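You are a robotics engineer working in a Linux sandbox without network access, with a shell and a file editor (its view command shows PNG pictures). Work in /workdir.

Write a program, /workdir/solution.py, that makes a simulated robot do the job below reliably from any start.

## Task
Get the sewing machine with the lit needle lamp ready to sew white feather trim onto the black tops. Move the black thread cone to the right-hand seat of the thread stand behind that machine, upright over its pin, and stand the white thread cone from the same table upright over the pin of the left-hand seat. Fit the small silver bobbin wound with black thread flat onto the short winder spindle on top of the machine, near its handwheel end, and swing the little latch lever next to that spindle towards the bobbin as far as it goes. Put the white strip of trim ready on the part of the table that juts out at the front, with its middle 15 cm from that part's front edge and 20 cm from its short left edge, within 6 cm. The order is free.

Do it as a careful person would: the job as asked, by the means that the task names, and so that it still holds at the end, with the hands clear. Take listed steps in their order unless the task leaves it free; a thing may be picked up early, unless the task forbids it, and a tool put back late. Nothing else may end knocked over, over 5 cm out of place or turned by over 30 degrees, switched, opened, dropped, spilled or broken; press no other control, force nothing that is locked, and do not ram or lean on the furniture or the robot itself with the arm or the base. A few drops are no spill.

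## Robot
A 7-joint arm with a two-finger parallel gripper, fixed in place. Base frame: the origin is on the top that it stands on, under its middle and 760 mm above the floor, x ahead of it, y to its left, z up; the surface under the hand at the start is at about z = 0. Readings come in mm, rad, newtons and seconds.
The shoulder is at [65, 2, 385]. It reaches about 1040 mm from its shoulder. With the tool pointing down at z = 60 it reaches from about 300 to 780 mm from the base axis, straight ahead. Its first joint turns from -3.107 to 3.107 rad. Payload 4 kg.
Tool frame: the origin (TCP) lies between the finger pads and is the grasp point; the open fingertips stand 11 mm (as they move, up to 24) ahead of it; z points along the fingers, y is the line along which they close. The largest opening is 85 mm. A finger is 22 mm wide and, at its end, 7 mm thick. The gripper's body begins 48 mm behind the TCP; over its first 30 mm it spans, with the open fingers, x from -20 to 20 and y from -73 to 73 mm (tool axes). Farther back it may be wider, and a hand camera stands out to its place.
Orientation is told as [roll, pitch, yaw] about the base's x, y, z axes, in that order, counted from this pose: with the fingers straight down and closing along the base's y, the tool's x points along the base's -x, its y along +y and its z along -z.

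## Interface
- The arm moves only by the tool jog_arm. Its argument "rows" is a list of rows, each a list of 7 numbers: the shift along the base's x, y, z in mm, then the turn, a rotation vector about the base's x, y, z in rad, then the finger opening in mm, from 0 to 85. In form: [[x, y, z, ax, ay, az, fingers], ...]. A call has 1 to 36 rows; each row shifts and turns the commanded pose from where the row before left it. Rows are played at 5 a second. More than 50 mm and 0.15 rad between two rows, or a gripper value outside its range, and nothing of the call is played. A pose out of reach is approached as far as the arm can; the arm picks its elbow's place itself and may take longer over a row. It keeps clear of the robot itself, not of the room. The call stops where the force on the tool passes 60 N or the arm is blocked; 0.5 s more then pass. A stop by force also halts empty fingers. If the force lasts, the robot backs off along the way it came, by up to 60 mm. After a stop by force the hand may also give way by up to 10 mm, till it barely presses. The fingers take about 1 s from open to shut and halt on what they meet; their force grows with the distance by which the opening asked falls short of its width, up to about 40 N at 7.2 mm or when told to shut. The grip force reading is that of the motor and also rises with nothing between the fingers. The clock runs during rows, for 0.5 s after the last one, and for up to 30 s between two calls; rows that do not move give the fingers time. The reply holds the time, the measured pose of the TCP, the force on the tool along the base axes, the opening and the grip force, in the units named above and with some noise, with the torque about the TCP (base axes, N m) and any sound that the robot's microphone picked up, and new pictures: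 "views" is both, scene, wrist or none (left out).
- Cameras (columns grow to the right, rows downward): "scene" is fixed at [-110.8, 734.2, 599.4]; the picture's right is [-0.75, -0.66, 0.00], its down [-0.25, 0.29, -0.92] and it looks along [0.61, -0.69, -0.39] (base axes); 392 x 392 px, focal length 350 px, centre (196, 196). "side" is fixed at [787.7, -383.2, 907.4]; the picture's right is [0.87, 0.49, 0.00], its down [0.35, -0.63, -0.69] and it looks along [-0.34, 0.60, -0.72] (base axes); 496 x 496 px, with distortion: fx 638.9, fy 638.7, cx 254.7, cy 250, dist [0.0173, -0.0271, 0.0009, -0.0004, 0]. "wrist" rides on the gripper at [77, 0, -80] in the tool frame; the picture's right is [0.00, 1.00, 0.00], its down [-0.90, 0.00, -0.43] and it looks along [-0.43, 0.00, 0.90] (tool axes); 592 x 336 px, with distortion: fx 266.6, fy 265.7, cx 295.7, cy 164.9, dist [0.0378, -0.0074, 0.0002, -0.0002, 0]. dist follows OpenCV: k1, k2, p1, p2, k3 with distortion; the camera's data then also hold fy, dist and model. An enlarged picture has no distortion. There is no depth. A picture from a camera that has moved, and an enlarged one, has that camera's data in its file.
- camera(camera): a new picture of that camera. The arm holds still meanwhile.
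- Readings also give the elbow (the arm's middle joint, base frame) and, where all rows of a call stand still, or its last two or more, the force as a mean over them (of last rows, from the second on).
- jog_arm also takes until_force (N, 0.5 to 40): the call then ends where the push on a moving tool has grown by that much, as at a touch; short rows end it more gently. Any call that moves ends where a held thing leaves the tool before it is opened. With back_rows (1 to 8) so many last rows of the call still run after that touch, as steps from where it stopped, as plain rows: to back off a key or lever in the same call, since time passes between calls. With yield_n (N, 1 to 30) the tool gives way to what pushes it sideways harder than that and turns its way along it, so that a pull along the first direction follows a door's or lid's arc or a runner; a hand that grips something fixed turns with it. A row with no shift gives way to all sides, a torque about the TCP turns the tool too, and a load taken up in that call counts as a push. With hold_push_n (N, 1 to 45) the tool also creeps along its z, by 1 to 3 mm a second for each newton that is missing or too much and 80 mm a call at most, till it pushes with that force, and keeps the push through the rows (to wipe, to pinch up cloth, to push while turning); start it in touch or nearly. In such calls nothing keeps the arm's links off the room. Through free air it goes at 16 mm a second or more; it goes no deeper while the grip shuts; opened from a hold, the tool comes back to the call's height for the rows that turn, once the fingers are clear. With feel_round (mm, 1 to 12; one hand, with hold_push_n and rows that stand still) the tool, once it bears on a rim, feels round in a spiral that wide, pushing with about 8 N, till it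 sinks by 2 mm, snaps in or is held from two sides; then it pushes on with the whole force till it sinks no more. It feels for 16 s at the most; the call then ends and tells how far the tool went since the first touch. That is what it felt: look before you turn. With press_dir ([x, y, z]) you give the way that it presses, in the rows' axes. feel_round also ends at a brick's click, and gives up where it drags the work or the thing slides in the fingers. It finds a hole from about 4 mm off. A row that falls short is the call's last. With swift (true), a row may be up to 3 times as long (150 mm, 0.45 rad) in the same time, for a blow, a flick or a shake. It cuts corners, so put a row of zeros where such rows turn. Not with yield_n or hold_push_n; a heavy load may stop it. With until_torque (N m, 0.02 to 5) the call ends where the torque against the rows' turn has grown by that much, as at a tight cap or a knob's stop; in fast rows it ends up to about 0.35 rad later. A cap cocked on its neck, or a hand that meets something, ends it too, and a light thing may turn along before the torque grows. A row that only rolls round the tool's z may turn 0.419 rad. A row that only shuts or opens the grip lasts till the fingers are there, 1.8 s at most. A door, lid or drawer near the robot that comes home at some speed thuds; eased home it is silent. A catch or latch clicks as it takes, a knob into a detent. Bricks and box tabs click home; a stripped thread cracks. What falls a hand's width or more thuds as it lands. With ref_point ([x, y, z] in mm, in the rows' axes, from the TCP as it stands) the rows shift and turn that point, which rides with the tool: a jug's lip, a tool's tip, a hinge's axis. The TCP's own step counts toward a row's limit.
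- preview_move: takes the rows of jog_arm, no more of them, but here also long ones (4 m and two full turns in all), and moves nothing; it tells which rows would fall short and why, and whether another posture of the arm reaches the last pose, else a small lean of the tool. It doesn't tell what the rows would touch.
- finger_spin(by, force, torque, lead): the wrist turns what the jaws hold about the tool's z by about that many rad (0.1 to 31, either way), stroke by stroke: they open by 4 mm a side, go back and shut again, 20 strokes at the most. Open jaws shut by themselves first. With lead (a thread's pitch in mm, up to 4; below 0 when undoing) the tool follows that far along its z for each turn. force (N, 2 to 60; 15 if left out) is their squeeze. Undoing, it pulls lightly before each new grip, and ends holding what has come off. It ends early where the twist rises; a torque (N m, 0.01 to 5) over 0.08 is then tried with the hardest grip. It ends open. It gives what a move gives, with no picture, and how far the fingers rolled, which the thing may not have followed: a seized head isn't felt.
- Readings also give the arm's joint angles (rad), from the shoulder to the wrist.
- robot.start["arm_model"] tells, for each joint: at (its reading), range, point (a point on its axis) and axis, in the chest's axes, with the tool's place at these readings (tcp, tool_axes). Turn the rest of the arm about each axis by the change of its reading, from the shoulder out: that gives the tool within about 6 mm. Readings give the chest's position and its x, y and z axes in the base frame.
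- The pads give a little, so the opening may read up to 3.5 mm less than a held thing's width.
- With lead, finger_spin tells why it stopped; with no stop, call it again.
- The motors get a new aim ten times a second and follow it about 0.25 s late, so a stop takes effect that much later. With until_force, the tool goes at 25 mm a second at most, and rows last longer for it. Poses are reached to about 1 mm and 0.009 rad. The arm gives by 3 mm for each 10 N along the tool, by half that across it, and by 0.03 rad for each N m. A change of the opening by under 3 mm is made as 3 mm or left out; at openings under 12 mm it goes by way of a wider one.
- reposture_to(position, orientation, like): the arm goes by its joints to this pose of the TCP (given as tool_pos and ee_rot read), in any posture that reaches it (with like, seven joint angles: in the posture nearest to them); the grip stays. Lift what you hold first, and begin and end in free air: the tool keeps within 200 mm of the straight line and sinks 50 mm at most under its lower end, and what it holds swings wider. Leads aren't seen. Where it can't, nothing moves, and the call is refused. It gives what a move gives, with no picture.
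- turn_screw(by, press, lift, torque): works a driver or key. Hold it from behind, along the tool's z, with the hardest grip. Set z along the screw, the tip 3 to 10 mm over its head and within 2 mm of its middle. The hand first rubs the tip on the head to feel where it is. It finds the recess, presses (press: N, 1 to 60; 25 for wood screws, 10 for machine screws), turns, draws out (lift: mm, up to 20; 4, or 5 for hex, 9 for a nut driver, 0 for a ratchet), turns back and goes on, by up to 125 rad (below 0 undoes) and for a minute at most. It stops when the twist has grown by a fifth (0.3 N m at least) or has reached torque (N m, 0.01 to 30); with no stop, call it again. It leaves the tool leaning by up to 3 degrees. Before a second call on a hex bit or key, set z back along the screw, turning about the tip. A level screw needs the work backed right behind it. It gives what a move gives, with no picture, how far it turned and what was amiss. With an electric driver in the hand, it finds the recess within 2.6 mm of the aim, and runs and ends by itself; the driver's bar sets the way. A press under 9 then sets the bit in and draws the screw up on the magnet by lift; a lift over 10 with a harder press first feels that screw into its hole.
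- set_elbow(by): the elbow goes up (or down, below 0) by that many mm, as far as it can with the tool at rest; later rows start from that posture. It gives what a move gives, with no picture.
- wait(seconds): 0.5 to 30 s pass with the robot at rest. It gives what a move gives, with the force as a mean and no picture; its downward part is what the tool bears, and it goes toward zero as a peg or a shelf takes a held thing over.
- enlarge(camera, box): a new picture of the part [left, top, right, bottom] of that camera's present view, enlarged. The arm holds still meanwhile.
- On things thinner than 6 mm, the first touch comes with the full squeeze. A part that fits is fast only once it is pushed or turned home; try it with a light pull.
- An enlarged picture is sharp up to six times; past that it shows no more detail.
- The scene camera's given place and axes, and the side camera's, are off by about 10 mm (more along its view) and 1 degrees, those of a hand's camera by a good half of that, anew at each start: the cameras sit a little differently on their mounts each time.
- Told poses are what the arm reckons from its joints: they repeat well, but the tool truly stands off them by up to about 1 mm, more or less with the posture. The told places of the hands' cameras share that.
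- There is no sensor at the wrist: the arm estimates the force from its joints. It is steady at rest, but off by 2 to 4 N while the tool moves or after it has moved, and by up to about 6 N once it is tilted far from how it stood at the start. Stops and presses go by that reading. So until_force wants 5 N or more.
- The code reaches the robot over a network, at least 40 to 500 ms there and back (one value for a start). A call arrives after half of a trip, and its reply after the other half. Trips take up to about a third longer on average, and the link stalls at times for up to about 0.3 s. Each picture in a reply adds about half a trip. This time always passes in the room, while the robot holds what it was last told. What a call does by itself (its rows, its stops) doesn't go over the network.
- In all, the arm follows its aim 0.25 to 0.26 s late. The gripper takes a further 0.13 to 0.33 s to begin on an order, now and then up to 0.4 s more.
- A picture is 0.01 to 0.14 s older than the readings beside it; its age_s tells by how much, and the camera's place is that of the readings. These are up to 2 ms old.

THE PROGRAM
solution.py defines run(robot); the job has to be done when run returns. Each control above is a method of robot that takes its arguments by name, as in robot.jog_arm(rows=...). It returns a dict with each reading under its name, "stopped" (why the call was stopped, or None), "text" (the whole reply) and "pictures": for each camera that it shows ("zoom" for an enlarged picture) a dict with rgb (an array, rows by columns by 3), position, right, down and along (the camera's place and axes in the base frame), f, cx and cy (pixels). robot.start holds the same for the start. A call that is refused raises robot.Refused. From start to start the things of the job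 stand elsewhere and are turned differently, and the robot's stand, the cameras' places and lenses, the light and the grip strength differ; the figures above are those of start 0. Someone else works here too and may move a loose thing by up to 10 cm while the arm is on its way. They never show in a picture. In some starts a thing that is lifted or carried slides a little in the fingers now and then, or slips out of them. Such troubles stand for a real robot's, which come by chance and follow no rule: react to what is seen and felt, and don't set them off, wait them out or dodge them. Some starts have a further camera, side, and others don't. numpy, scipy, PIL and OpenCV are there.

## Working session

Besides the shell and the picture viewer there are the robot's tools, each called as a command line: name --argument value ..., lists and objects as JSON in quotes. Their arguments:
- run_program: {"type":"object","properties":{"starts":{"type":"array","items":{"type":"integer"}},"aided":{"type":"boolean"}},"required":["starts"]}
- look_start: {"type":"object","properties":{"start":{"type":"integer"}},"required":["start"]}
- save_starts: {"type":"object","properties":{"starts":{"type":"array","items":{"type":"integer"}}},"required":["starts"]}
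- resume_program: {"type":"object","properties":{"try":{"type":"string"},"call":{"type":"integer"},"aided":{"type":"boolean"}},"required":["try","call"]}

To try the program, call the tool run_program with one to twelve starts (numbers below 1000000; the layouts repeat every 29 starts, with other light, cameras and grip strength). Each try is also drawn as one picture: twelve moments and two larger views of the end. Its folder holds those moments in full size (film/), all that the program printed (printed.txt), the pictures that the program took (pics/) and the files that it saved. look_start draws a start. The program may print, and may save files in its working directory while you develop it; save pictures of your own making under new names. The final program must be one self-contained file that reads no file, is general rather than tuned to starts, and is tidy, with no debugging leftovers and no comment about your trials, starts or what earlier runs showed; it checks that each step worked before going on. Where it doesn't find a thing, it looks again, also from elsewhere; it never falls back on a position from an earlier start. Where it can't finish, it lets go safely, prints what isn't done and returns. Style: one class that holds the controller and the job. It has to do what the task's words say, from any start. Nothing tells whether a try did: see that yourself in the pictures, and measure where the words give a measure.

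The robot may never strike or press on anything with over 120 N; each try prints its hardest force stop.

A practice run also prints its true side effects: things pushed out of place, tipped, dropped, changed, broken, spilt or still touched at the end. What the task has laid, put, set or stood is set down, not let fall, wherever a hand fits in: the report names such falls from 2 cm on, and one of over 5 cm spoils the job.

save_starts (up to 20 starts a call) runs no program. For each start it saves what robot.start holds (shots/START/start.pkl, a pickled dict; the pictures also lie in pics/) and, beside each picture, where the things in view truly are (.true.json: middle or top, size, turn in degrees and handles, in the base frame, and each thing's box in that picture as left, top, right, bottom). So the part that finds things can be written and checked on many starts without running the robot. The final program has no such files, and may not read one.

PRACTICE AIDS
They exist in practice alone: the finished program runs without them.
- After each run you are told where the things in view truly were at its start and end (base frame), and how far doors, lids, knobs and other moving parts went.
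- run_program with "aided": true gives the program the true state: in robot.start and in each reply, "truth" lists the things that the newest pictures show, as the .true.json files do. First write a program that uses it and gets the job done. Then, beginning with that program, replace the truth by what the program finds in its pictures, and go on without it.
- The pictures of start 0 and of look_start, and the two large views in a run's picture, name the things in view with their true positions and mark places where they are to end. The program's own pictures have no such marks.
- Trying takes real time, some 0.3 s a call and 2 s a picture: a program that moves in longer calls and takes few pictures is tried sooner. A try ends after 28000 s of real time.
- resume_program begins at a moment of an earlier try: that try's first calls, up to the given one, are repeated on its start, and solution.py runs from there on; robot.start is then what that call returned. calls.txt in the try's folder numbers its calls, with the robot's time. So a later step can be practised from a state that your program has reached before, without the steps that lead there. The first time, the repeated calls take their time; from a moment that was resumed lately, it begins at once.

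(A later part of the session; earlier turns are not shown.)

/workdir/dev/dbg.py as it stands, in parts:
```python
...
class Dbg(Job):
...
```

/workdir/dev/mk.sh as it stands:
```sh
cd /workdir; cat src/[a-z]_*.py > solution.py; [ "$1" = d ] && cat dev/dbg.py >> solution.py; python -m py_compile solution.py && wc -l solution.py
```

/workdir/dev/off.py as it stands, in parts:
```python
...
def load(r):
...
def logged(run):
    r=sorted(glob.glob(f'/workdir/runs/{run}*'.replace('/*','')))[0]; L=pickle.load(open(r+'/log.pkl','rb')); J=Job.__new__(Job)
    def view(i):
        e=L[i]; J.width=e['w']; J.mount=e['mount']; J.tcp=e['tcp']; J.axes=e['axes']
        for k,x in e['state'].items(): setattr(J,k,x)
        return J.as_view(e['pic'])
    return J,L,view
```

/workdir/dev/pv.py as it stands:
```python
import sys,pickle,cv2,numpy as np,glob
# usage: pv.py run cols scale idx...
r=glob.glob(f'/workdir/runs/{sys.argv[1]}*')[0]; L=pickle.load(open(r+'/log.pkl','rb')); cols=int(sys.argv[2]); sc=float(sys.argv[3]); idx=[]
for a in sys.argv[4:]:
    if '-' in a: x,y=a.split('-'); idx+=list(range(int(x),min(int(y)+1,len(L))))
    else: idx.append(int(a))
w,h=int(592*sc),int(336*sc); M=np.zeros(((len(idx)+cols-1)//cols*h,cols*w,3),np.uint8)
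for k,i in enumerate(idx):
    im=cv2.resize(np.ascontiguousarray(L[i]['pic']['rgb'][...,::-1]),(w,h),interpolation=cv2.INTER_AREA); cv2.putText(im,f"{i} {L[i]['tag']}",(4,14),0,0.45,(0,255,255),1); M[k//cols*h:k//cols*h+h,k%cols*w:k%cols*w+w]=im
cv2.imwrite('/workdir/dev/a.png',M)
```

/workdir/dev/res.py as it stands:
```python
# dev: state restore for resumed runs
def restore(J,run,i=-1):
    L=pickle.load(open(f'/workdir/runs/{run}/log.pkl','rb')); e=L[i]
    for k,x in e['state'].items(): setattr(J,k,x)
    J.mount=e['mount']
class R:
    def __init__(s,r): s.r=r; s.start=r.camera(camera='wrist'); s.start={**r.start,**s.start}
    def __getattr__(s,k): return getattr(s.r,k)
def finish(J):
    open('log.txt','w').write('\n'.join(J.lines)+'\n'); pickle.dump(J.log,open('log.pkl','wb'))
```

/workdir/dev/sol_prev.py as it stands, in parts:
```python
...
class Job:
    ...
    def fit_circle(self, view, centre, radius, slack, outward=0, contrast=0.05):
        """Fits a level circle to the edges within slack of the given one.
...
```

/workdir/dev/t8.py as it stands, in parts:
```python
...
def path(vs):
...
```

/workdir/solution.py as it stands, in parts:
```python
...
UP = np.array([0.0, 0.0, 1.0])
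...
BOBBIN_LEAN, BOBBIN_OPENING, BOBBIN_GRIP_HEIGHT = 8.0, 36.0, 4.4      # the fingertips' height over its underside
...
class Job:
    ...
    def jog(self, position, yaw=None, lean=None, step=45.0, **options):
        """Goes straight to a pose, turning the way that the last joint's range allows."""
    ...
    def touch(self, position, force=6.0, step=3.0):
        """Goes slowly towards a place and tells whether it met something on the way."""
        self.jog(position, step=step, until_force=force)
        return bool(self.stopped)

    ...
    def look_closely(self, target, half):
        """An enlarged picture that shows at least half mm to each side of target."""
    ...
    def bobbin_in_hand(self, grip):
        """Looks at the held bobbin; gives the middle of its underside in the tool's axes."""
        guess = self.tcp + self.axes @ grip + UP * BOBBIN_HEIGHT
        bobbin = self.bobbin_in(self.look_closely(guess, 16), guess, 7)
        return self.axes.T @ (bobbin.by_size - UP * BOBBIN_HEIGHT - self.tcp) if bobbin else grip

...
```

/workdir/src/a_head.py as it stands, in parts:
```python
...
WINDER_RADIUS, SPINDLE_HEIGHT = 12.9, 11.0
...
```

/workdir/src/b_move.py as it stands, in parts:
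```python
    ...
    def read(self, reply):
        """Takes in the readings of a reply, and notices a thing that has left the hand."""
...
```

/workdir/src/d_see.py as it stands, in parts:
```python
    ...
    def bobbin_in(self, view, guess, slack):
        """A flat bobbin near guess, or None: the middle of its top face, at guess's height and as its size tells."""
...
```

View /workdir/dev/a.png

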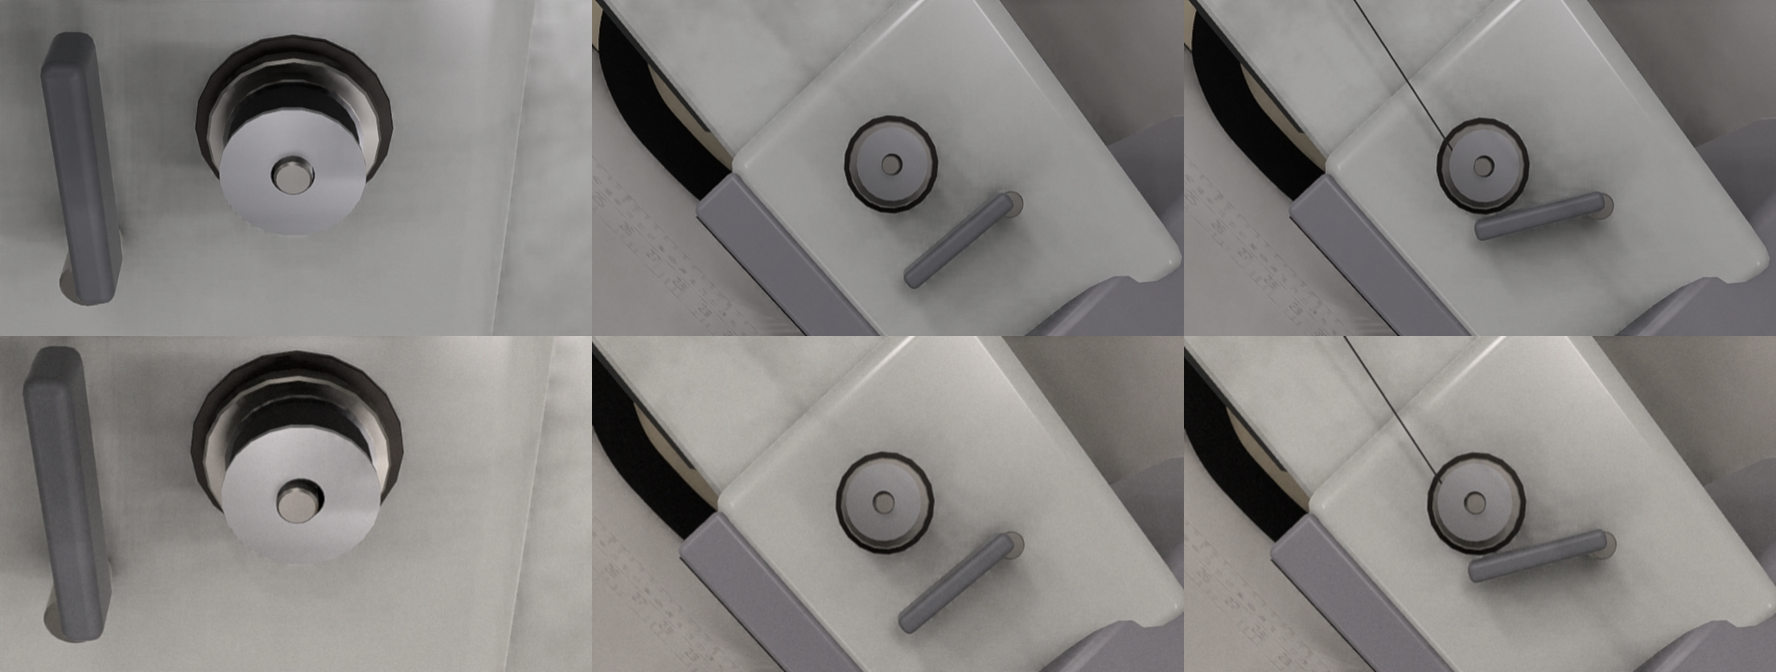

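```bash
cd /workdir; sed -n '100,190p' runs/049_start121/calls.txt | tr '\n' ';' | sed 's/ s jog_arm//g'; echo; echo; sed -n '85,125p' runs/049_start114/calls.txt | tr '\n' ';'| sed 's/ s jog_arm//g'; ls runs/049_start121/pics | grep png | tail -22 | tr '\n' ' '; python - <<'EOF'
import cv2,numpy as np,glob
z=sorted(glob.glob('runs/049_start121/pics/*_zoom.png'))[-7:-1]; print(z)
b=[cv2.resize(cv2.imread(f),(592,336)) for f in z]
cv2.imwrite('dev/a.png',np.vstack([np.hstack(b[:3]),np.hstack(b[3:])]))
EOF
```

```text
100 157.4 s enlarge;101 159.2;102 159.6 s camera;103 160.1 s enlarge;104 163.6;105 166.4;106 166.7 s enlarge;107 168.1;108 169.9;109 170.2 s enlarge;110 171.6;111 173.0;112 174.0;113 175.8;114 177.2;115 177.6 s enlarge;116 179.6;117 182.6;118 185.4;119 185.7 s enlarge;120 187.1;121 189.4;122 190.4;123 191.5;124 194.1;125 195.2;126 196.2;127 198.8;128 199.8;129 201.0;130 203.7;131 204.8;132 205.8;133 208.2;134 209.2;135 210.2;136 213.0;137 214.0;138 215.0;139 217.8;140 218.8;141 219.9;142 222.6;143 223.6;144 224.6;145 227.3;146 228.4;147 229.4;148 232.3;149 233.3;150 234.3;151 237.2;152 238.4;153 239.4;154 242.1;155 243.1;156 244.1;157 246.9;158 247.9;159 248.9;160 251.9;161 252.9;162 253.9;163 256.7;164 257.8;165 258.8;166 262.7;167 264.1;168 265.5;169 266.5;170 266.8 s enlarge;171 268.6;172 271.4;173 274.2;174 274.5 s enlarge;175 277.7;176 280.7;177 283.5;178 284.5;179 288.6;180 293.2;181 294.2;182 295.4;183 296.9;184 299.8;185 302.6;186 302.9 s enlarge;187 306.7;188 309.5;189 309.8 s camera;190 311.4;

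85 149.1 s camera;86 149.7 s enlarge;87 150.7 s enlarge;88 151.9 s enlarge;89 153.1 s enlarge;90 154.1 s enlarge;91 156.3;92 156.7 s camera;93 157.3 s enlarge;94 160.4;95 163.3;96 163.7 s enlarge;97 165.9;98 167.0;99 167.5 s enlarge;100 168.9;101 170.4;102 171.6;103 173.5;104 174.9;105 175.3 s enlarge;106 176.9;107 179.9;108 181.8;109 183.5;110 185.2;111 187.8;112 190.3;113 192.2;114 192.6 s enlarge;115 193.9;116 195.1;117 195.5 s enlarge;118 196.9;119 197.3 s enlarge;120 201.3;121 201.7 s camera;122 202.4 s enlarge;123 203.5 s enlarge;124 204.6 s enlarge;125 205.7 s enlarge;115_wrist.png 117_wrist.png 118_zoom.png 119_zoom.png 120_zoom.png 121_zoom.png 122_zoom.png 125_wrist.png 126_zoom.png 130_zoom.png 133_zoom.png 140_zoom.png 145_zoom.png 202_zoom.png 207_zoom.png 220_zoom.png 224_wrist.png 226_wrist.png 229_wrist.png 232_wrist.png 244_wrist.png 246_wrist.png ['runs/049_start121/pics/130_zoom.png', 'runs/049_start121/pics/133_zoom.png', 'runs/049_start121/pics/140_zoom.png', 'runs/049_start121/pics/145_zoom.png', 'runs/049_start121/pics/202_zoom.png', 'runs/049_start121/pics/207_zoom.png']
```

View /workdir/dev/a.png

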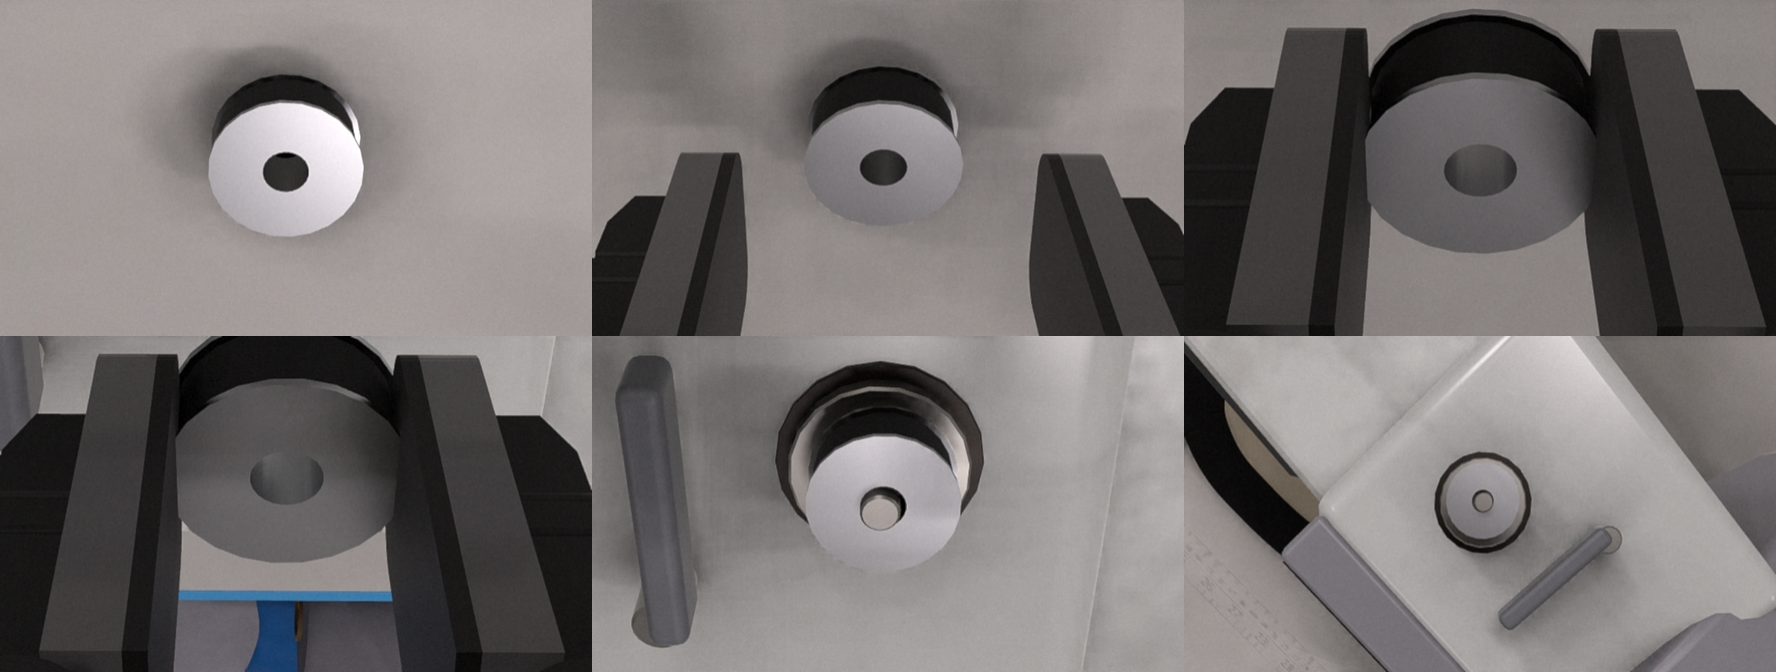

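```bash
cd /workdir; cat > dev/land.py <<'EOF'
import sys,re,glob,numpy as np
back=np.array([1,-1,0])/2**.5; left=np.array([1,1,0])/2**.5
for f in sorted(sum([glob.glob(f'/workdir/runs/{a}*/log.txt') for a in sys.argv[1:]],[])):
    L=open(f).read().splitlines(); P=[];G=[]
    for l in L:
        if 'feel_for_spindle touch' in l: P.append(eval(re.search(r'\[[^\]]*\]',l).group()))
        if '= bobbin_in_hand' in l: G.append(eval(l.split('bobbin_in_hand')[1]))
    if P:
        P=np.array(P); d=P[-1]-P[0]
        print(f.split('/')[-2],len(P)-1,'back %.1f left %.1f dz %.1f'%(d@back,d@left,d[2]),G[-2:])
EOF
python dev/land.py 044 047; sh dev/mk.sh d
```

```text
044_start100 0 back 0.0 left 0.0 dz 0.0 [[-0.15, 1.9, 28.26], [-0.12, 0.85, 28.2]]
044_start90 2 back -0.6 left 0.2 dz -10.9 [[1.13, -0.16, 27.01], [1.56, 0.01, 26.03]]
044_start91 2 back 0.7 left -0.6 dz -10.9 [[0.85, -0.26, 28.65], [1.32, -0.39, 28.2]]
044_start92 1 back 1.7 left -0.1 dz -11.0 [[1.11, 0.52, 26.52], [0.56, 0.46, 27.35]]
044_start93 0 back 0.0 left 0.0 dz 0.0 [[0.61, -0.79, 27.94], [0.88, -0.89, 27.83]]
044_start95 6 back -1.6 left -0.1 dz -11.2 [[1.97, 0.17, 26.18], [1.88, 0.13, 25.95]]
044_start96 0 back 0.0 left 0.0 dz 0.0 [[2.24, -0.28, 27.52], [2.6, -0.41, 27.01]]
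044_start97 0 back 0.0 left 0.0 dz 0.0 [[0.69, -0.91, 26.43], [0.99, -1.2, 25.91]]
044_start98 0 back 0.0 left 0.0 dz 0.0 [[1.36, 0.36, 27.4], [1.89, 0.34, 26.84]]
047_start101 4 back 0.4 left -1.4 dz -11.1 [[0.62, 0.62, 27.03], [0.64, 0.37, 26.81]]
047_start102 0 back 0.0 left 0.0 dz 0.0 [[0.96, -0.6, 26.82], [1.08, -0.88, 26.82]]
047_start103 1 back 0.8 left -0.3 dz -11.0 [[1.63, -0.38, 27.58], [1.28, -0.95, 27.34]]
047_start104 0 back 0.0 left 0.0 dz 0.0 [[1.9, 1.01, 26.82], [1.9, 1.01, 26.82]]
047_start105 0 back 0.0 left 0.0 dz 0.0 [[1.82, -0.89, 27.44], [0.96, -1.04, 27.5]]
047_start106 1 back 1.6 left 0.6 dz -11.0 [[0.58, 0.21, 28.78], [0.58, 0.21, 28.78]]
047_start107 0 back 0.0 left 0.0 dz 0.0 [[2.18, -0.23, 27.07], [2.87, -0.09, 26.38]]
047_start108 0 back 0.0 left 0.0 dz 0.0 [[0.33, -0.35, 28.46], [0.37, -0.39, 28.38]]
047_start109 0 back 0.0 left 0.0 dz 0.0 [[1.57, -0.37, 25.88], [0.75, -0.54, 27.06]]
047_start110 0 back 0.0 left 0.0 dz 0.0 [[1.24, 0.7, 26.43], [0.93, 0.71, 26.63]]
047_start111 0 back 0.0 left 0.0 dz 0.0 [[1.32, -0.61, 26.96], [1.9, -1.09, 27.23]]
047_start112 0 back 0.0 left 0.0 dz 0.0 [[3.65, -0.52, 25.91], [3.49, -0.89, 25.18]]
1141 solution.py
```

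run_program --starts '[121,114]' --aided true

```text
start 121: the program ran to its end; ended at 280 s after 164 calls; force stops 0; side effects: none; picture: runs/050_start121/film.png
truly, at the start (base frame, mm): thread cone middle [725.0, 32.0, 318.0], turned -135.0 degrees; thread stand second seat top [583.0, -67.0, 260.0], turned -135.0 degrees; thread cone middle [279.0, 371.0, 58.0], turned 79.0 degrees; thread stand first seat top [725.0, 32.0, 260.0], turned -135.0 degrees; bobbin middle [367.0, 401.0, 5.0], turned 79.0 degrees; winder spindle top [647.0, 272.0, 226.0], turned -135.0 degrees; bobbin winder latch middle [629.0, 248.0, 233.0], turned to 0.0 degrees (shut 0.0, open 26.0); feather trim middle [212.0, 141.0, 1.0], its own corners [[114.0, 222.0, 1.0], [296.0, 46.0, 2.0], [315.0, 70.0, 1.0], [137.0, 241.0, 1.0]], 100% lying open; sewing table front strip top [134.0, 120.0, 0.0], turned -135.0 degrees; handwheel middle [547.0, 172.0, 150.0], turned to 0.0 degrees (shut 0.0, open 360.0)
truly, at the end (base frame, mm): thread cone middle [585.0, -68.0, 318.0], turned -135.0 degrees; thread stand second seat top [583.0, -67.0, 260.0], turned -135.0 degrees; thread cone middle [727.0, 31.0, 318.0], turned 79.0 degrees; thread stand first seat top [725.0, 32.0, 260.0], turned -135.0 degrees; bobbin middle [647.0, 273.0, 231.0], turned 79.0 degrees; winder spindle top [647.0, 272.0, 226.0], turned -135.0 degrees; bobbin winder latch middle [635.0, 251.0, 233.0], turned to 26.0 degrees (shut 0.0, open 26.0); feather trim middle [458.0, 416.0, 1.0], its own corners [[373.0, 321.0, 1.0], [557.0, 493.0, 1.0], [535.0, 513.0, 1.0], [355.0, 345.0, 1.0]], 100% lying open; sewing table front strip top [134.0, 120.0, 0.0], turned -135.0 degrees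; sew button middle [606.0, 321.0, 176.0], slid to -0.0 (shut 0.0, open 3.0); needle lamp button middle [585.0, 300.0, 176.0], slid to -0.0 (shut 0.0, open 3.0); power switch middle [561.0, 277.0, 176.0], turned to 14.0 degrees (shut -14.0, open 14.0); winder spindle middle [647.0, 272.0, 225.0], turned to -1.4 degrees (shut 0.0, open 360.0); stitch length dial middle [582.0, 295.0, 98.0], turned to 0.0 degrees (shut -90.0, open 90.0); pre-tension knob middle [760.0, 462.0, 188.0], turned to 90.0 degrees (shut 0.0, open 180.0); handwheel middle [547.0, 172.0, 150.0], turned to 0.0 degrees (shut 0.0, open 360.0)
truly, parts that move: bobbin winder latch turns from 0 (shut) to 26 (open) degrees: 0 at the start, 0 to 26 on the way, 26 at the end; handwheel turns from 0 (shut) to 360 (open) degrees: 0 at the start, 0 to 0 on the way, 0 at the end; power switch turns from -14 (shut) to 14 (open) degrees: 14 at the start, 14 to 14 on the way, 14 at the end; winder spindle turns from 0 (shut) to 360 (open) degrees: 0 at the start, -1.4 to 0 on the way, -1.4 at the end; needle lamp button slides from 0 (shut) to 3 (open) mm: -0 at the start, -0 to -0 on the way, -0 at the end; sew button slides from 0 (shut) to 3 (open) mm: -0 at the start, -0 to -0 on the way, -0 at the end; stitch length dial turns from -90 (shut) to 90 (open) degrees: 0 at the start, 0 to 0 on the way, 0 at the end; pre-tension knob turns from 0 (shut) to 180 (open) degrees: 90 at the start, 90 to 90 on the way, 90 at the end
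the black cone: it slipped out of the fingers
The machine is ready.
 279.3 mount [-3.4  3.9  9.4] [-0.3 -0.1 -0.1] winder [647.6 273.7 226.8] seats {'right': [584.0, -66.0, 259.9], 'left': [725.7, 32.9, 259.4]} cpu 8

start 114: the program ran to its end; ended at 332 s after 199 calls; force stops 0; side effects: none; picture: runs/050_start114/film.png
truly, at the start (base frame, mm): thread cone middle [725.0, 32.0, 318.0], turned -135.0 degrees; thread stand second seat top [583.0, -67.0, 260.0], turned -135.0 degrees; thread cone middle [278.0, 375.0, 58.0], turned 102.0 degrees; thread stand first seat top [725.0, 32.0, 260.0], turned -135.0 degrees; bobbin middle [457.0, 296.0, 5.0], turned 93.0 degrees; winder spindle top [647.0, 272.0, 226.0], turned -135.0 degrees; bobbin winder latch middle [629.0, 248.0, 233.0], turned to 0.0 degrees (shut 0.0, open 26.0); feather trim middle [212.0, 141.0, 1.0], its own corners [[114.0, 222.0, 1.0], [296.0, 46.0, 2.0], [315.0, 70.0, 1.0], [137.0, 241.0, 1.0]], 100% lying open; sewing table front strip top [134.0, 120.0, 0.0], turned -135.0 degrees; power switch middle [561.0, 277.0, 176.0], turned to 14.0 degrees (shut -14.0, open 14.0)
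truly, at the end (base frame, mm): thread cone middle [586.0, -69.0, 318.0], turned -142.0 degrees; thread stand second seat top [583.0, -67.0, 260.0], turned -135.0 degrees; thread cone middle [727.0, 30.0, 318.0], turned 103.0 degrees; thread stand first seat top [725.0, 32.0, 260.0], turned -135.0 degrees; bobbin middle [647.0, 272.0, 231.0], turned -146.0 degrees; winder spindle top [647.0, 272.0, 226.0], turned -135.0 degrees; bobbin winder latch middle [635.0, 251.0, 233.0], turned to 26.0 degrees (shut 0.0, open 26.0); feather trim middle [456.0, 413.0, 1.0], its own corners [[371.0, 320.0, 1.0], [557.0, 490.0, 1.0], [534.0, 510.0, 1.0], [353.0, 344.0, 1.0]], 100% lying open; sewing table front strip top [134.0, 120.0, 0.0], turned -135.0 degrees; sew button middle [606.0, 321.0, 176.0], slid to -0.0 (shut 0.0, open 3.0); needle lamp button middle [585.0, 300.0, 176.0], slid to -0.0 (shut 0.0, open 3.0); power switch middle [561.0, 277.0, 176.0], turned to 14.0 degrees (shut -14.0, open 14.0); winder spindle middle [647.0, 272.0, 225.0], turned to 0.1 degrees (shut 0.0, open 360.0); stitch length dial middle [582.0, 295.0, 98.0], turned to 0.0 degrees (shut -90.0, open 90.0); pre-tension knob middle [760.0, 462.0, 188.0], turned to 90.0 degrees (shut 0.0, open 180.0); handwheel middle [547.0, 172.0, 150.0], turned to 0.0 degrees (shut 0.0, open 360.0)
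truly, parts that move: bobbin winder latch turns from 0 (shut) to 26 (open) degrees: 0 at the start, 0 to 26 on the way, 26 at the end; power switch turns from -14 (shut) to 14 (open) degrees: 14 at the start, 14 to 14 on the way, 14 at the end; winder spindle turns from 0 (shut) to 360 (open) degrees: 0 at the start, 0 to 0.1 on the way, 0.1 at the end; needle lamp button slides from 0 (shut) to 3 (open) mm: -0 at the start, -0 to -0 on the way, -0 at the end; handwheel turns from 0 (shut) to 360 (open) degrees: 0 at the start, 0 to 0 on the way, 0 at the end; sew button slides from 0 (shut) to 3 (open) mm: -0 at the start, -0 to -0 on the way, -0 at the end; stitch length dial turns from -90 (shut) to 90 (open) degrees: 0 at the start, 0 to 0 on the way, 0 at the end; pre-tension knob turns from 0 (shut) to 180 (open) degrees: 90 at the start, 90 to 90 on the way, 90 at the end
the white cone: the cone is no longer where it was
the bobbin: it slipped out of the fingers
The machine is ready.
 331.2 mount [ 3.3 -6.3 -3.9] [-0.8 -0.   0.2] winder [647.  270.9 227.5] seats {'right': [583.2, -68.5, 260.1], 'left': [724.4, 30.7, 260.9]} cpu 13
```

```bash
cd /workdir; cat dev/off.py; cat > dev/land2.py <<'EOF'
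import sys,re,glob,numpy as np
sys.path.insert(0,'/workdir/dev')
from off import *
rows=[]
for f in sorted(sum([glob.glob(f'/workdir/runs/{a}*/log.txt') for a in sys.argv[1:]],[])):
    run=f.split('/')[-2]; T=open(f).read().splitlines()
    P=[np.array(eval(re.search(r'\[[^\]]*\]',l).group())) for l in T if 'feel_for_spindle touch' in l]
    if not P: continue
    J,L,view=logged(run)
    ih=[i for i,e in enumerate(L) if e['tag']=='bobbin_in_hand'][-2:]
    G=[np.array(eval(l.split('bobbin_in_hand')[1])) for l in T if '= bobbin_in_hand' in l][-2:]
    e1,e2=L[ih[0]],L[ih[1]]
    k=[i for i,l in enumerate(T) if f'PIC {ih[0]} ' in l][0]
    g=[l for l in T[:k] if 'grasp fingers' in l][-1]; gz=eval(re.search(r'\[[^\]]*\]',g).group())[2]
    w=e2['state']['winder']; hang=P[-1][2]-w[2]   # tcp over the winder when seated
    print(run,len(P)-1,'seated hang %.1f | by size1 %.1f by size2 %.1f | pick %.1f | winder z %.1f'%(hang,-(e1['axes']@G[0])[2]-hang,-(e2['axes']@G[1])[2]-hang,gz-hang,w[2]))
    rows.append([-(e1['axes']@G[0])[2]-hang,-(e2['axes']@G[1])[2]-hang,gz-hang,w[2]-226])
r=np.array(rows); print(r.mean(0).round(2),r.std(0).round(2)); print(np.corrcoef(r.T).round(2))
EOF
python dev/land2.py 044 047 050
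```

```text
import pickle,glob,numpy as np,cv2,time,os,re
np.set_printoptions(precision=2,suppress=True,linewidth=170)
src=''.join(open(f).read() for f in sorted(glob.glob('/workdir/src/[a-y]_*.py')))
exec(compile(src,'src','exec'))
RUNS=['010_start12']+['011_start%d'%s for s in (1,2,4,6,7,41)]
def load(r):
    L=pickle.load(open(f'/workdir/runs/{r}/log.pkl','rb')); J=Job.__new__(Job); J.mount=np.zeros(6)
    J.tip_length=lambda w=None: 11+13*(1-(J.width/85)**2.6)
    Vs={}
    for e in L:
        if e['cam']!='wrist': continue
        J.width=e['w'] or 0; v=J.as_view(e['pic']); v.truth=e['truth']; v.e=e; Vs.setdefault(e['tag'],[]).append(v)
    T={}
    for e in L:
        for t in e['truth'] or []:
            if t['name']=='winder spindle' and 'top' not in t: continue
            T.setdefault(t['name'],t)
    return J,Vs,T
def logged(run):
    r=sorted(glob.glob(f'/workdir/runs/{run}*'.replace('/*','')))[0]; L=pickle.load(open(r+'/log.pkl','rb')); J=Job.__new__(Job)
    def view(i):
        e=L[i]; J.width=e['w']; J.mount=e['mount']; J.tcp=e['tcp']; J.axes=e['axes']
        for k,x in e['state'].items(): setattr(J,k,x)
        return J.as_view(e['pic'])
    return J,L,view
044_start100 0 seated hang 27.8 | by size1 0.2 by size2 0.1 | pick -0.3 | winder z 225.6
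044_start90 2 seated hang 26.7 | by size1 0.2 by size2 -0.7 | pick 1.4 | winder z 227.2
044_start91 2 seated hang 28.2 | by size1 0.3 by size2 -0.1 | pick 0.2 | winder z 226.3
044_start92 1 seated hang 26.1 | by size1 0.3 by size2 1.0 | pick 1.4 | winder z 227.0
044_start93 0 seated hang 28.0 | by size1 -0.2 by size2 -0.3 | pick 0.3 | winder z 226.4
044_start95 6 seated hang 26.9 | by size1 -0.7 by size2 -0.9 | pick 1.2 | winder z 227.0
044_start96 0 seated hang 27.3 | by size1 0.3 by size2 -0.2 | pick 0.9 | winder z 227.0
044_start97 0 seated hang 26.1 | by size1 0.1 by size2 -0.3 | pick 1.4 | winder z 227.4
044_start98 0 seated hang 27.1 | by size1 0.2 by size2 -0.3 | pick 0.4 | winder z 226.6
047_start101 4 seated hang 27.3 | by size1 -0.5 by size2 -0.7 | pick -0.0 | winder z 226.1
047_start102 0 seated hang 27.1 | by size1 -0.4 by size2 -0.4 | pick 0.6 | winder z 226.6
047_start103 1 seated hang 27.0 | by size1 0.5 by size2 0.2 | pick 0.9 | winder z 227.0
047_start104 0 seated hang 26.7 | by size1 0.2 by size2 0.1 | pick 0.9 | winder z 227.0
047_start105 0 seated hang 27.8 | by size1 -0.4 by size2 -0.4 | pick 0.3 | winder z 226.2
047_start106 1 seated hang 27.4 | by size1 1.2 by size2 1.2 | pick 1.2 | winder z 227.0
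047_start107 0 seated hang 26.8 | by size1 0.3 by size2 -0.3 | pick 1.2 | winder z 227.2
047_start108 0 seated hang 28.2 | by size1 0.0 by size2 -0.1 | pick -0.5 | winder z 225.4
047_start109 0 seated hang 27.0 | by size1 -1.1 by size2 -0.1 | pick 1.4 | winder z 227.4
047_start110 0 seated hang 26.0 | by size1 0.4 by size2 0.5 | pick 2.0 | winder z 227.8
047_start111 0 seated hang 27.4 | by size1 -0.5 by size2 -0.1 | pick 0.0 | winder z 225.9
047_start112 0 seated hang 27.5 | by size1 -1.3 by size2 -2.0 | pick 0.3 | winder z 226.3
050_start114 0 seated hang 25.2 | by size1 -0.1 by size2 -0.9 | pick 1.8 | winder z 227.5
050_start121 0 seated hang 27.3 | by size1 0.5 by size2 -0.3 | pick 0.6 | winder z 226.8
[-0.01 -0.2   0.78  0.74] [0.55 0.64 0.66 0.61]
[[1.   0.7  0.2  0.21]
 [0.7  1.   0.19 0.14]
 [0.2  0.19 1.   0.97]
 [0.21 0.14 0.97 1.  ]]
```

```bash
cd /workdir; cat > dev/x7.py <<'EOF'
def run(robot):
    J=Dbg(R(robot)); run=open('/workdir/dev/which.txt').read().strip(); restore(J,run)
    J.opening=0.0; J.held=J.width; J.yaw,J.lean=J.facing,BOBBIN_LEAN
    old=J.read
    def rd(reply):
        old(reply); print(reply['tool_pos'],np.round(reply['ft_force']),[t for t in reply['truth'] if t['name']=='bobbin'][0].get('centre'),[t.get('now') for t in reply['truth'] if 'spindle' in t['name']][-1])
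    J.read=rd
    try:
        print(J.tcp,J.winder)
        g=J.bobbin_in_hand(np.array([1.0,0,27.3])); print('grip',g,'home',J.winder-J.axes@g)
        home=J.winder-J.axes@g
        for h in (31,22,16):
            J.jog(home+UP*h); J.look_closely(J.winder+UP*(h+9)*0.45,26); J.look_closely(J.winder,17)
        J.touch(home-UP*6,step=1.5); J.look_closely(J.winder+UP*9,22)
    finally: finish(J)
EOF
echo 050_start121 > dev/which.txt; cat src/[a-z]_*.py dev/dbg.py dev/res.py dev/x7.py > solution.py
```

```text
(no output)
```

resume_program --try "049_start121" --call 119 --aided true

```text
start 121: the program ran to its end; ended at 196 s after 13 calls; force stops 0; side effects: bobbin black is still touched; picture: runs/051_start121/film.png
truly, at the start (base frame, mm): thread cone middle [725.0, 32.0, 318.0], turned -135.0 degrees; thread stand second seat top [583.0, -67.0, 260.0], turned -135.0 degrees; thread cone middle [279.0, 371.0, 58.0], turned 79.0 degrees; thread stand first seat top [725.0, 32.0, 260.0], turned -135.0 degrees; bobbin middle [367.0, 401.0, 5.0], turned 79.0 degrees; winder spindle top [647.0, 272.0, 226.0], turned -135.0 degrees; bobbin winder latch middle [629.0, 248.0, 233.0], turned to 0.0 degrees (shut 0.0, open 26.0); feather trim middle [212.0, 141.0, 1.0], its own corners [[114.0, 222.0, 1.0], [296.0, 46.0, 2.0], [315.0, 70.0, 1.0], [137.0, 241.0, 1.0]], 100% lying open; sewing table front strip top [134.0, 120.0, 0.0], turned -135.0 degrees; handwheel middle [547.0, 172.0, 150.0], turned to 0.0 degrees (shut 0.0, open 360.0)
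truly, at the end (base frame, mm): thread cone middle [584.0, -67.0, 318.0], turned -135.0 degrees; thread stand second seat top [583.0, -67.0, 260.0], turned -135.0 degrees; thread cone middle [725.0, 31.0, 318.0], turned 80.0 degrees; thread stand first seat top [725.0, 32.0, 260.0], turned -135.0 degrees; bobbin middle [648.0, 274.0, 242.0], turned 68.0 degrees; winder spindle top [647.0, 272.0, 226.0], turned -135.0 degrees; bobbin winder latch middle [629.0, 248.0, 233.0], turned to 0.0 degrees (shut 0.0, open 26.0); feather trim middle [212.0, 141.0, 1.0], its own corners [[114.0, 222.0, 1.0], [296.0, 46.0, 2.0], [315.0, 70.0, 1.0], [137.0, 241.0, 1.0]], 100% lying open; sewing table front strip top [134.0, 120.0, 0.0], turned -135.0 degrees; winder spindle middle [647.0, 272.0, 225.0], turned to 15.8 degrees (shut 0.0, open 360.0); sew button middle [606.0, 321.0, 176.0], slid to -0.0 (shut 0.0, open 3.0); needle lamp button middle [585.0, 300.0, 176.0], slid to -0.0 (shut 0.0, open 3.0); power switch middle [561.0, 277.0, 176.0], turned to 14.0 degrees (shut -14.0, open 14.0); stitch length dial middle [582.0, 295.0, 98.0], turned to 0.0 degrees (shut -90.0, open 90.0); handwheel middle [547.0, 172.0, 150.0], turned to 0.0 degrees (shut 0.0, open 360.0); reverse lever middle [552.0, 297.0, 56.0], turned to -0.0 degrees (shut 0.0, open 24.0)
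truly, parts that move: bobbin winder latch turns from 0 (shut) to 26 (open) degrees: 0 at the start, 0 to 0 on the way, 0 at the end; handwheel turns from 0 (shut) to 360 (open) degrees: 0 at the start, 0 to 0 on the way, 0 at the end; power switch turns from -14 (shut) to 14 (open) degrees: 14 at the start, 14 to 14 on the way, 14 at the end; winder spindle turns from 0 (shut) to 360 (open) degrees: 0 at the start, 0 to 15.8 on the way, 15.8 at the end; needle lamp button slides from 0 (shut) to 3 (open) mm: -0 at the start, -0 to -0 on the way, -0 at the end; sew button slides from 0 (shut) to 3 (open) mm: -0 at the start, -0 to -0 on the way, -0 at the end; stitch length dial turns from -90 (shut) to 90 (open) degrees: 0 at the start, 0 to 0 on the way, 0 at the end; pre-tension knob turns from 0 (shut) to 180 (open) degrees: 90 at the start, 90 to 90 on the way, 90 at the end
[645.1 275.4 282.7] [647.57969241 273.69376739 226.83100177]
grip [ 2.00637623  0.35647945 26.05099636] home [646.18185633 274.66494392 252.90608383]
[646.3, 274.6, 283.8] [-1.  1.  0.] [647.0, 273.0, 261.0] 0.0
[646.0, 274.4, 275.5] [0. 1. 1.] [647.0, 273.0, 253.0] 0.0
[646.1, 275.0, 268.6] [-1.  1.  2.] [647.0, 273.0, 246.0] 0.0
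[646.6, 275.3, 262.3] [-1. -0.  2.] [647.0, 274.0, 242.0] 15.8
```

```bash
cd /workdir; python dev/pv.py 051_start121 3 0.9 0-7; python - <<'EOF'
import json
for n in ('145_zoom','202_zoom'): 
    d=json.load(open(f'/workdir/runs/049_start121/pics/{n}.json')); print({k:d[k] for k in ('position','f','cx','cy') if k in d})
EOF
```

```text
{'position': [583.8, 338.1, 352.1], 'f': 1314.3, 'cx': 245.5, 'cy': -118.8}
{'position': [587.3, 335.7, 371.3], 'f': 1114.6, 'cx': 269.6, 'cy': 309.1}
```

View /workdir/dev/a.png

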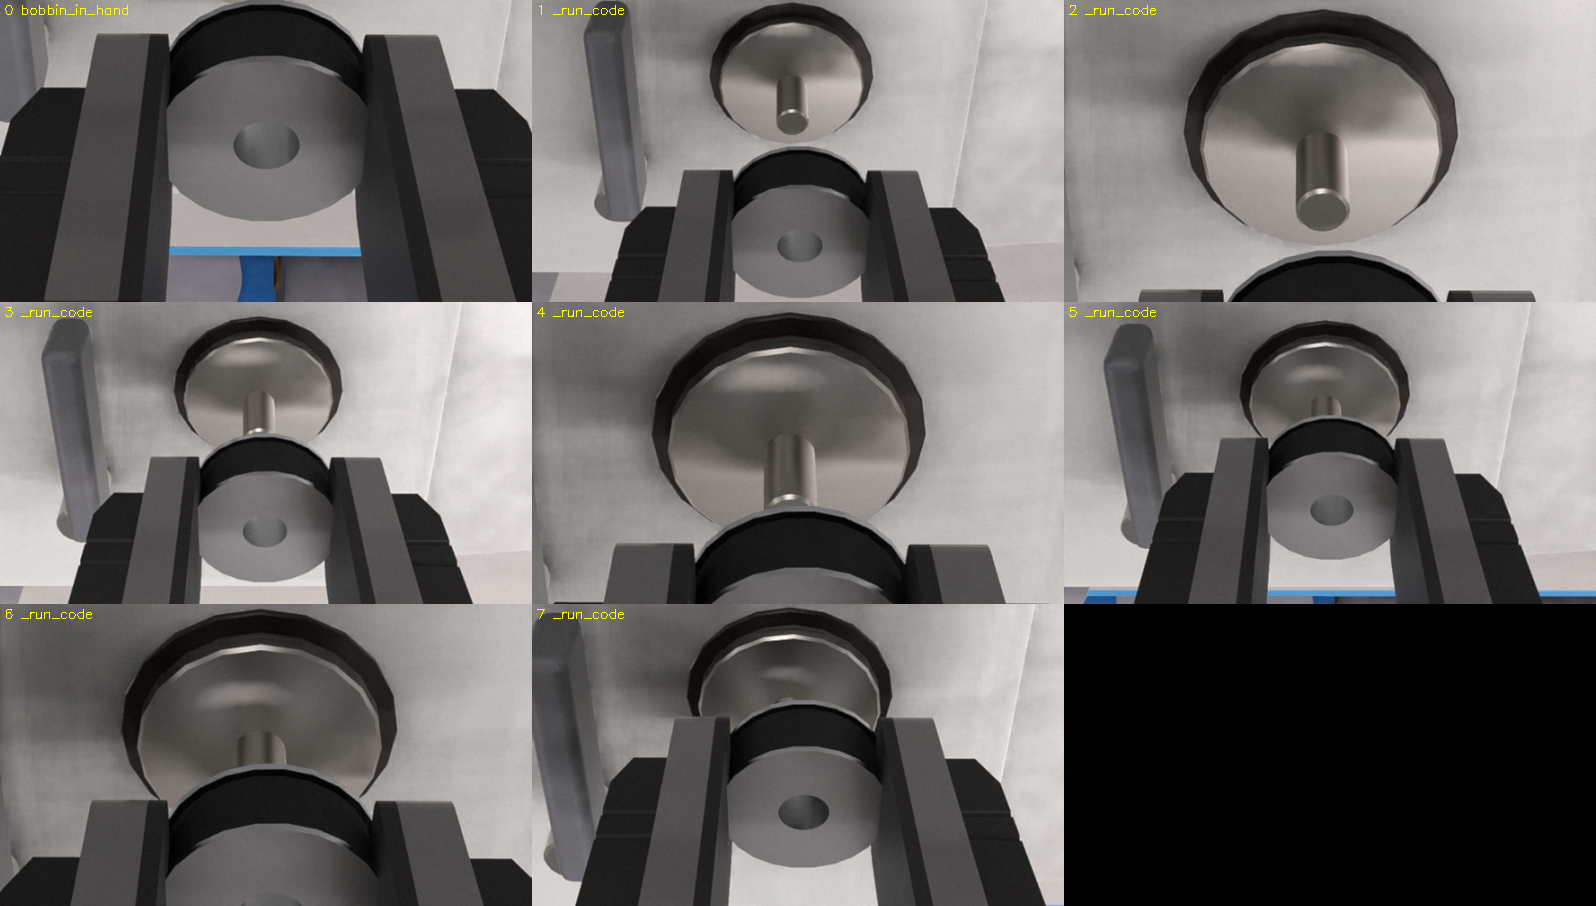

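```bash
cd /workdir/dev; cat > t30.py <<'EOF'
from off import *
J,L,view=logged('051_start121')
back=np.array([1,-1,0])/2**.5; left=np.array([1,1,0])/2**.5
hang=27.4
for i in (0,1,2,3,4,5,6,7):
    v=view(i); w=J.winder
    c,r,sh=J.fit_circle(v,w,WINDER_RADIUS,4,outward=-1,contrast=0.1)
    t,rt,st=J.fit_circle(v,c+UP*10.3,2.3,1.5,outward=0,contrast=0.03)
    guess=J.tcp+J.axes@np.array([1,0,27.4]); guess[2]=J.tcp[2]-hang+9
    b=J.bobbin_in(v,guess,7)
    s=f'{i} tcp {J.tcp} disc b{(c-w)@back:.2f} l{(c-w)@left:.2f} r{r:.2f} {sh:.2f} | tip b{(t-w)@back:.2f} l{(t-w)@left:.2f} r{rt:.2f} {st:.2f}'
    if b: s+=f' | bob-tcp b{(b.top-J.tcp)@back:.2f} l{(b.top-J.tcp)@left:.2f} size dz {(b.by_size-b.top)[2]:.2f}'
    print(s)
EOF
python t30.py; grep "feel_for_spindle touch" ../runs/050_start121/log.txt | cut -c1-70;  grep "= bobbin_in_hand" ../runs/050_start121/log.txt
```

```text
0 tcp [645.1 275.4 282.7] disc b-0.31 l-1.72 r13.14 0.10 | tip b-0.31 l-1.72 r2.30 0.00 | bob-tcp b3.00 l0.35 size dz 1.30
1 tcp [646.3 274.6 283.8] disc b-0.29 l-0.46 r12.86 0.78 | tip b0.63 l-0.39 r2.37 0.83 | bob-tcp b2.77 l0.41 size dz 0.93
2 tcp [646.3 274.6 283.8] disc b-0.20 l-0.43 r12.89 0.78 | tip b0.64 l-0.41 r2.37 0.92
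3 tcp [646.  274.4 275.5] disc b-0.28 l-0.35 r12.92 0.69 | tip b-0.43 l-0.60 r2.00 0.50 | bob-tcp b2.32 l0.64 size dz 0.98
4 tcp [646.  274.4 275.5] disc b-0.30 l-0.41 r12.91 0.71 | tip b-1.63 l-0.85 r2.33 0.49
5 tcp [646.1 275.  268.6] disc b-0.35 l-0.31 r12.94 0.67 | tip b-1.79 l0.53 r2.95 0.24 | bob-tcp b3.06 l0.42 size dz 1.07
6 tcp [646.1 275.  268.6] disc b-0.25 l-0.24 r12.93 0.67 | tip b-1.10 l0.09 r2.52 0.19
7 tcp [646.6 275.3 262.3] disc b-0.34 l-0.44 r12.99 0.46 | tip b0.78 l0.43 r3.46 0.22 | bob-tcp b4.46 l0.78 size dz 1.09
 196.2   . feel_for_spindle touch [645.5, 275.5, 254.1] w 20.4 stopped
 183.0 = bobbin_in_hand [0.96, 0.7, 27.95]
 190.9 = bobbin_in_hand [0.98, 0.37, 27.08]
```

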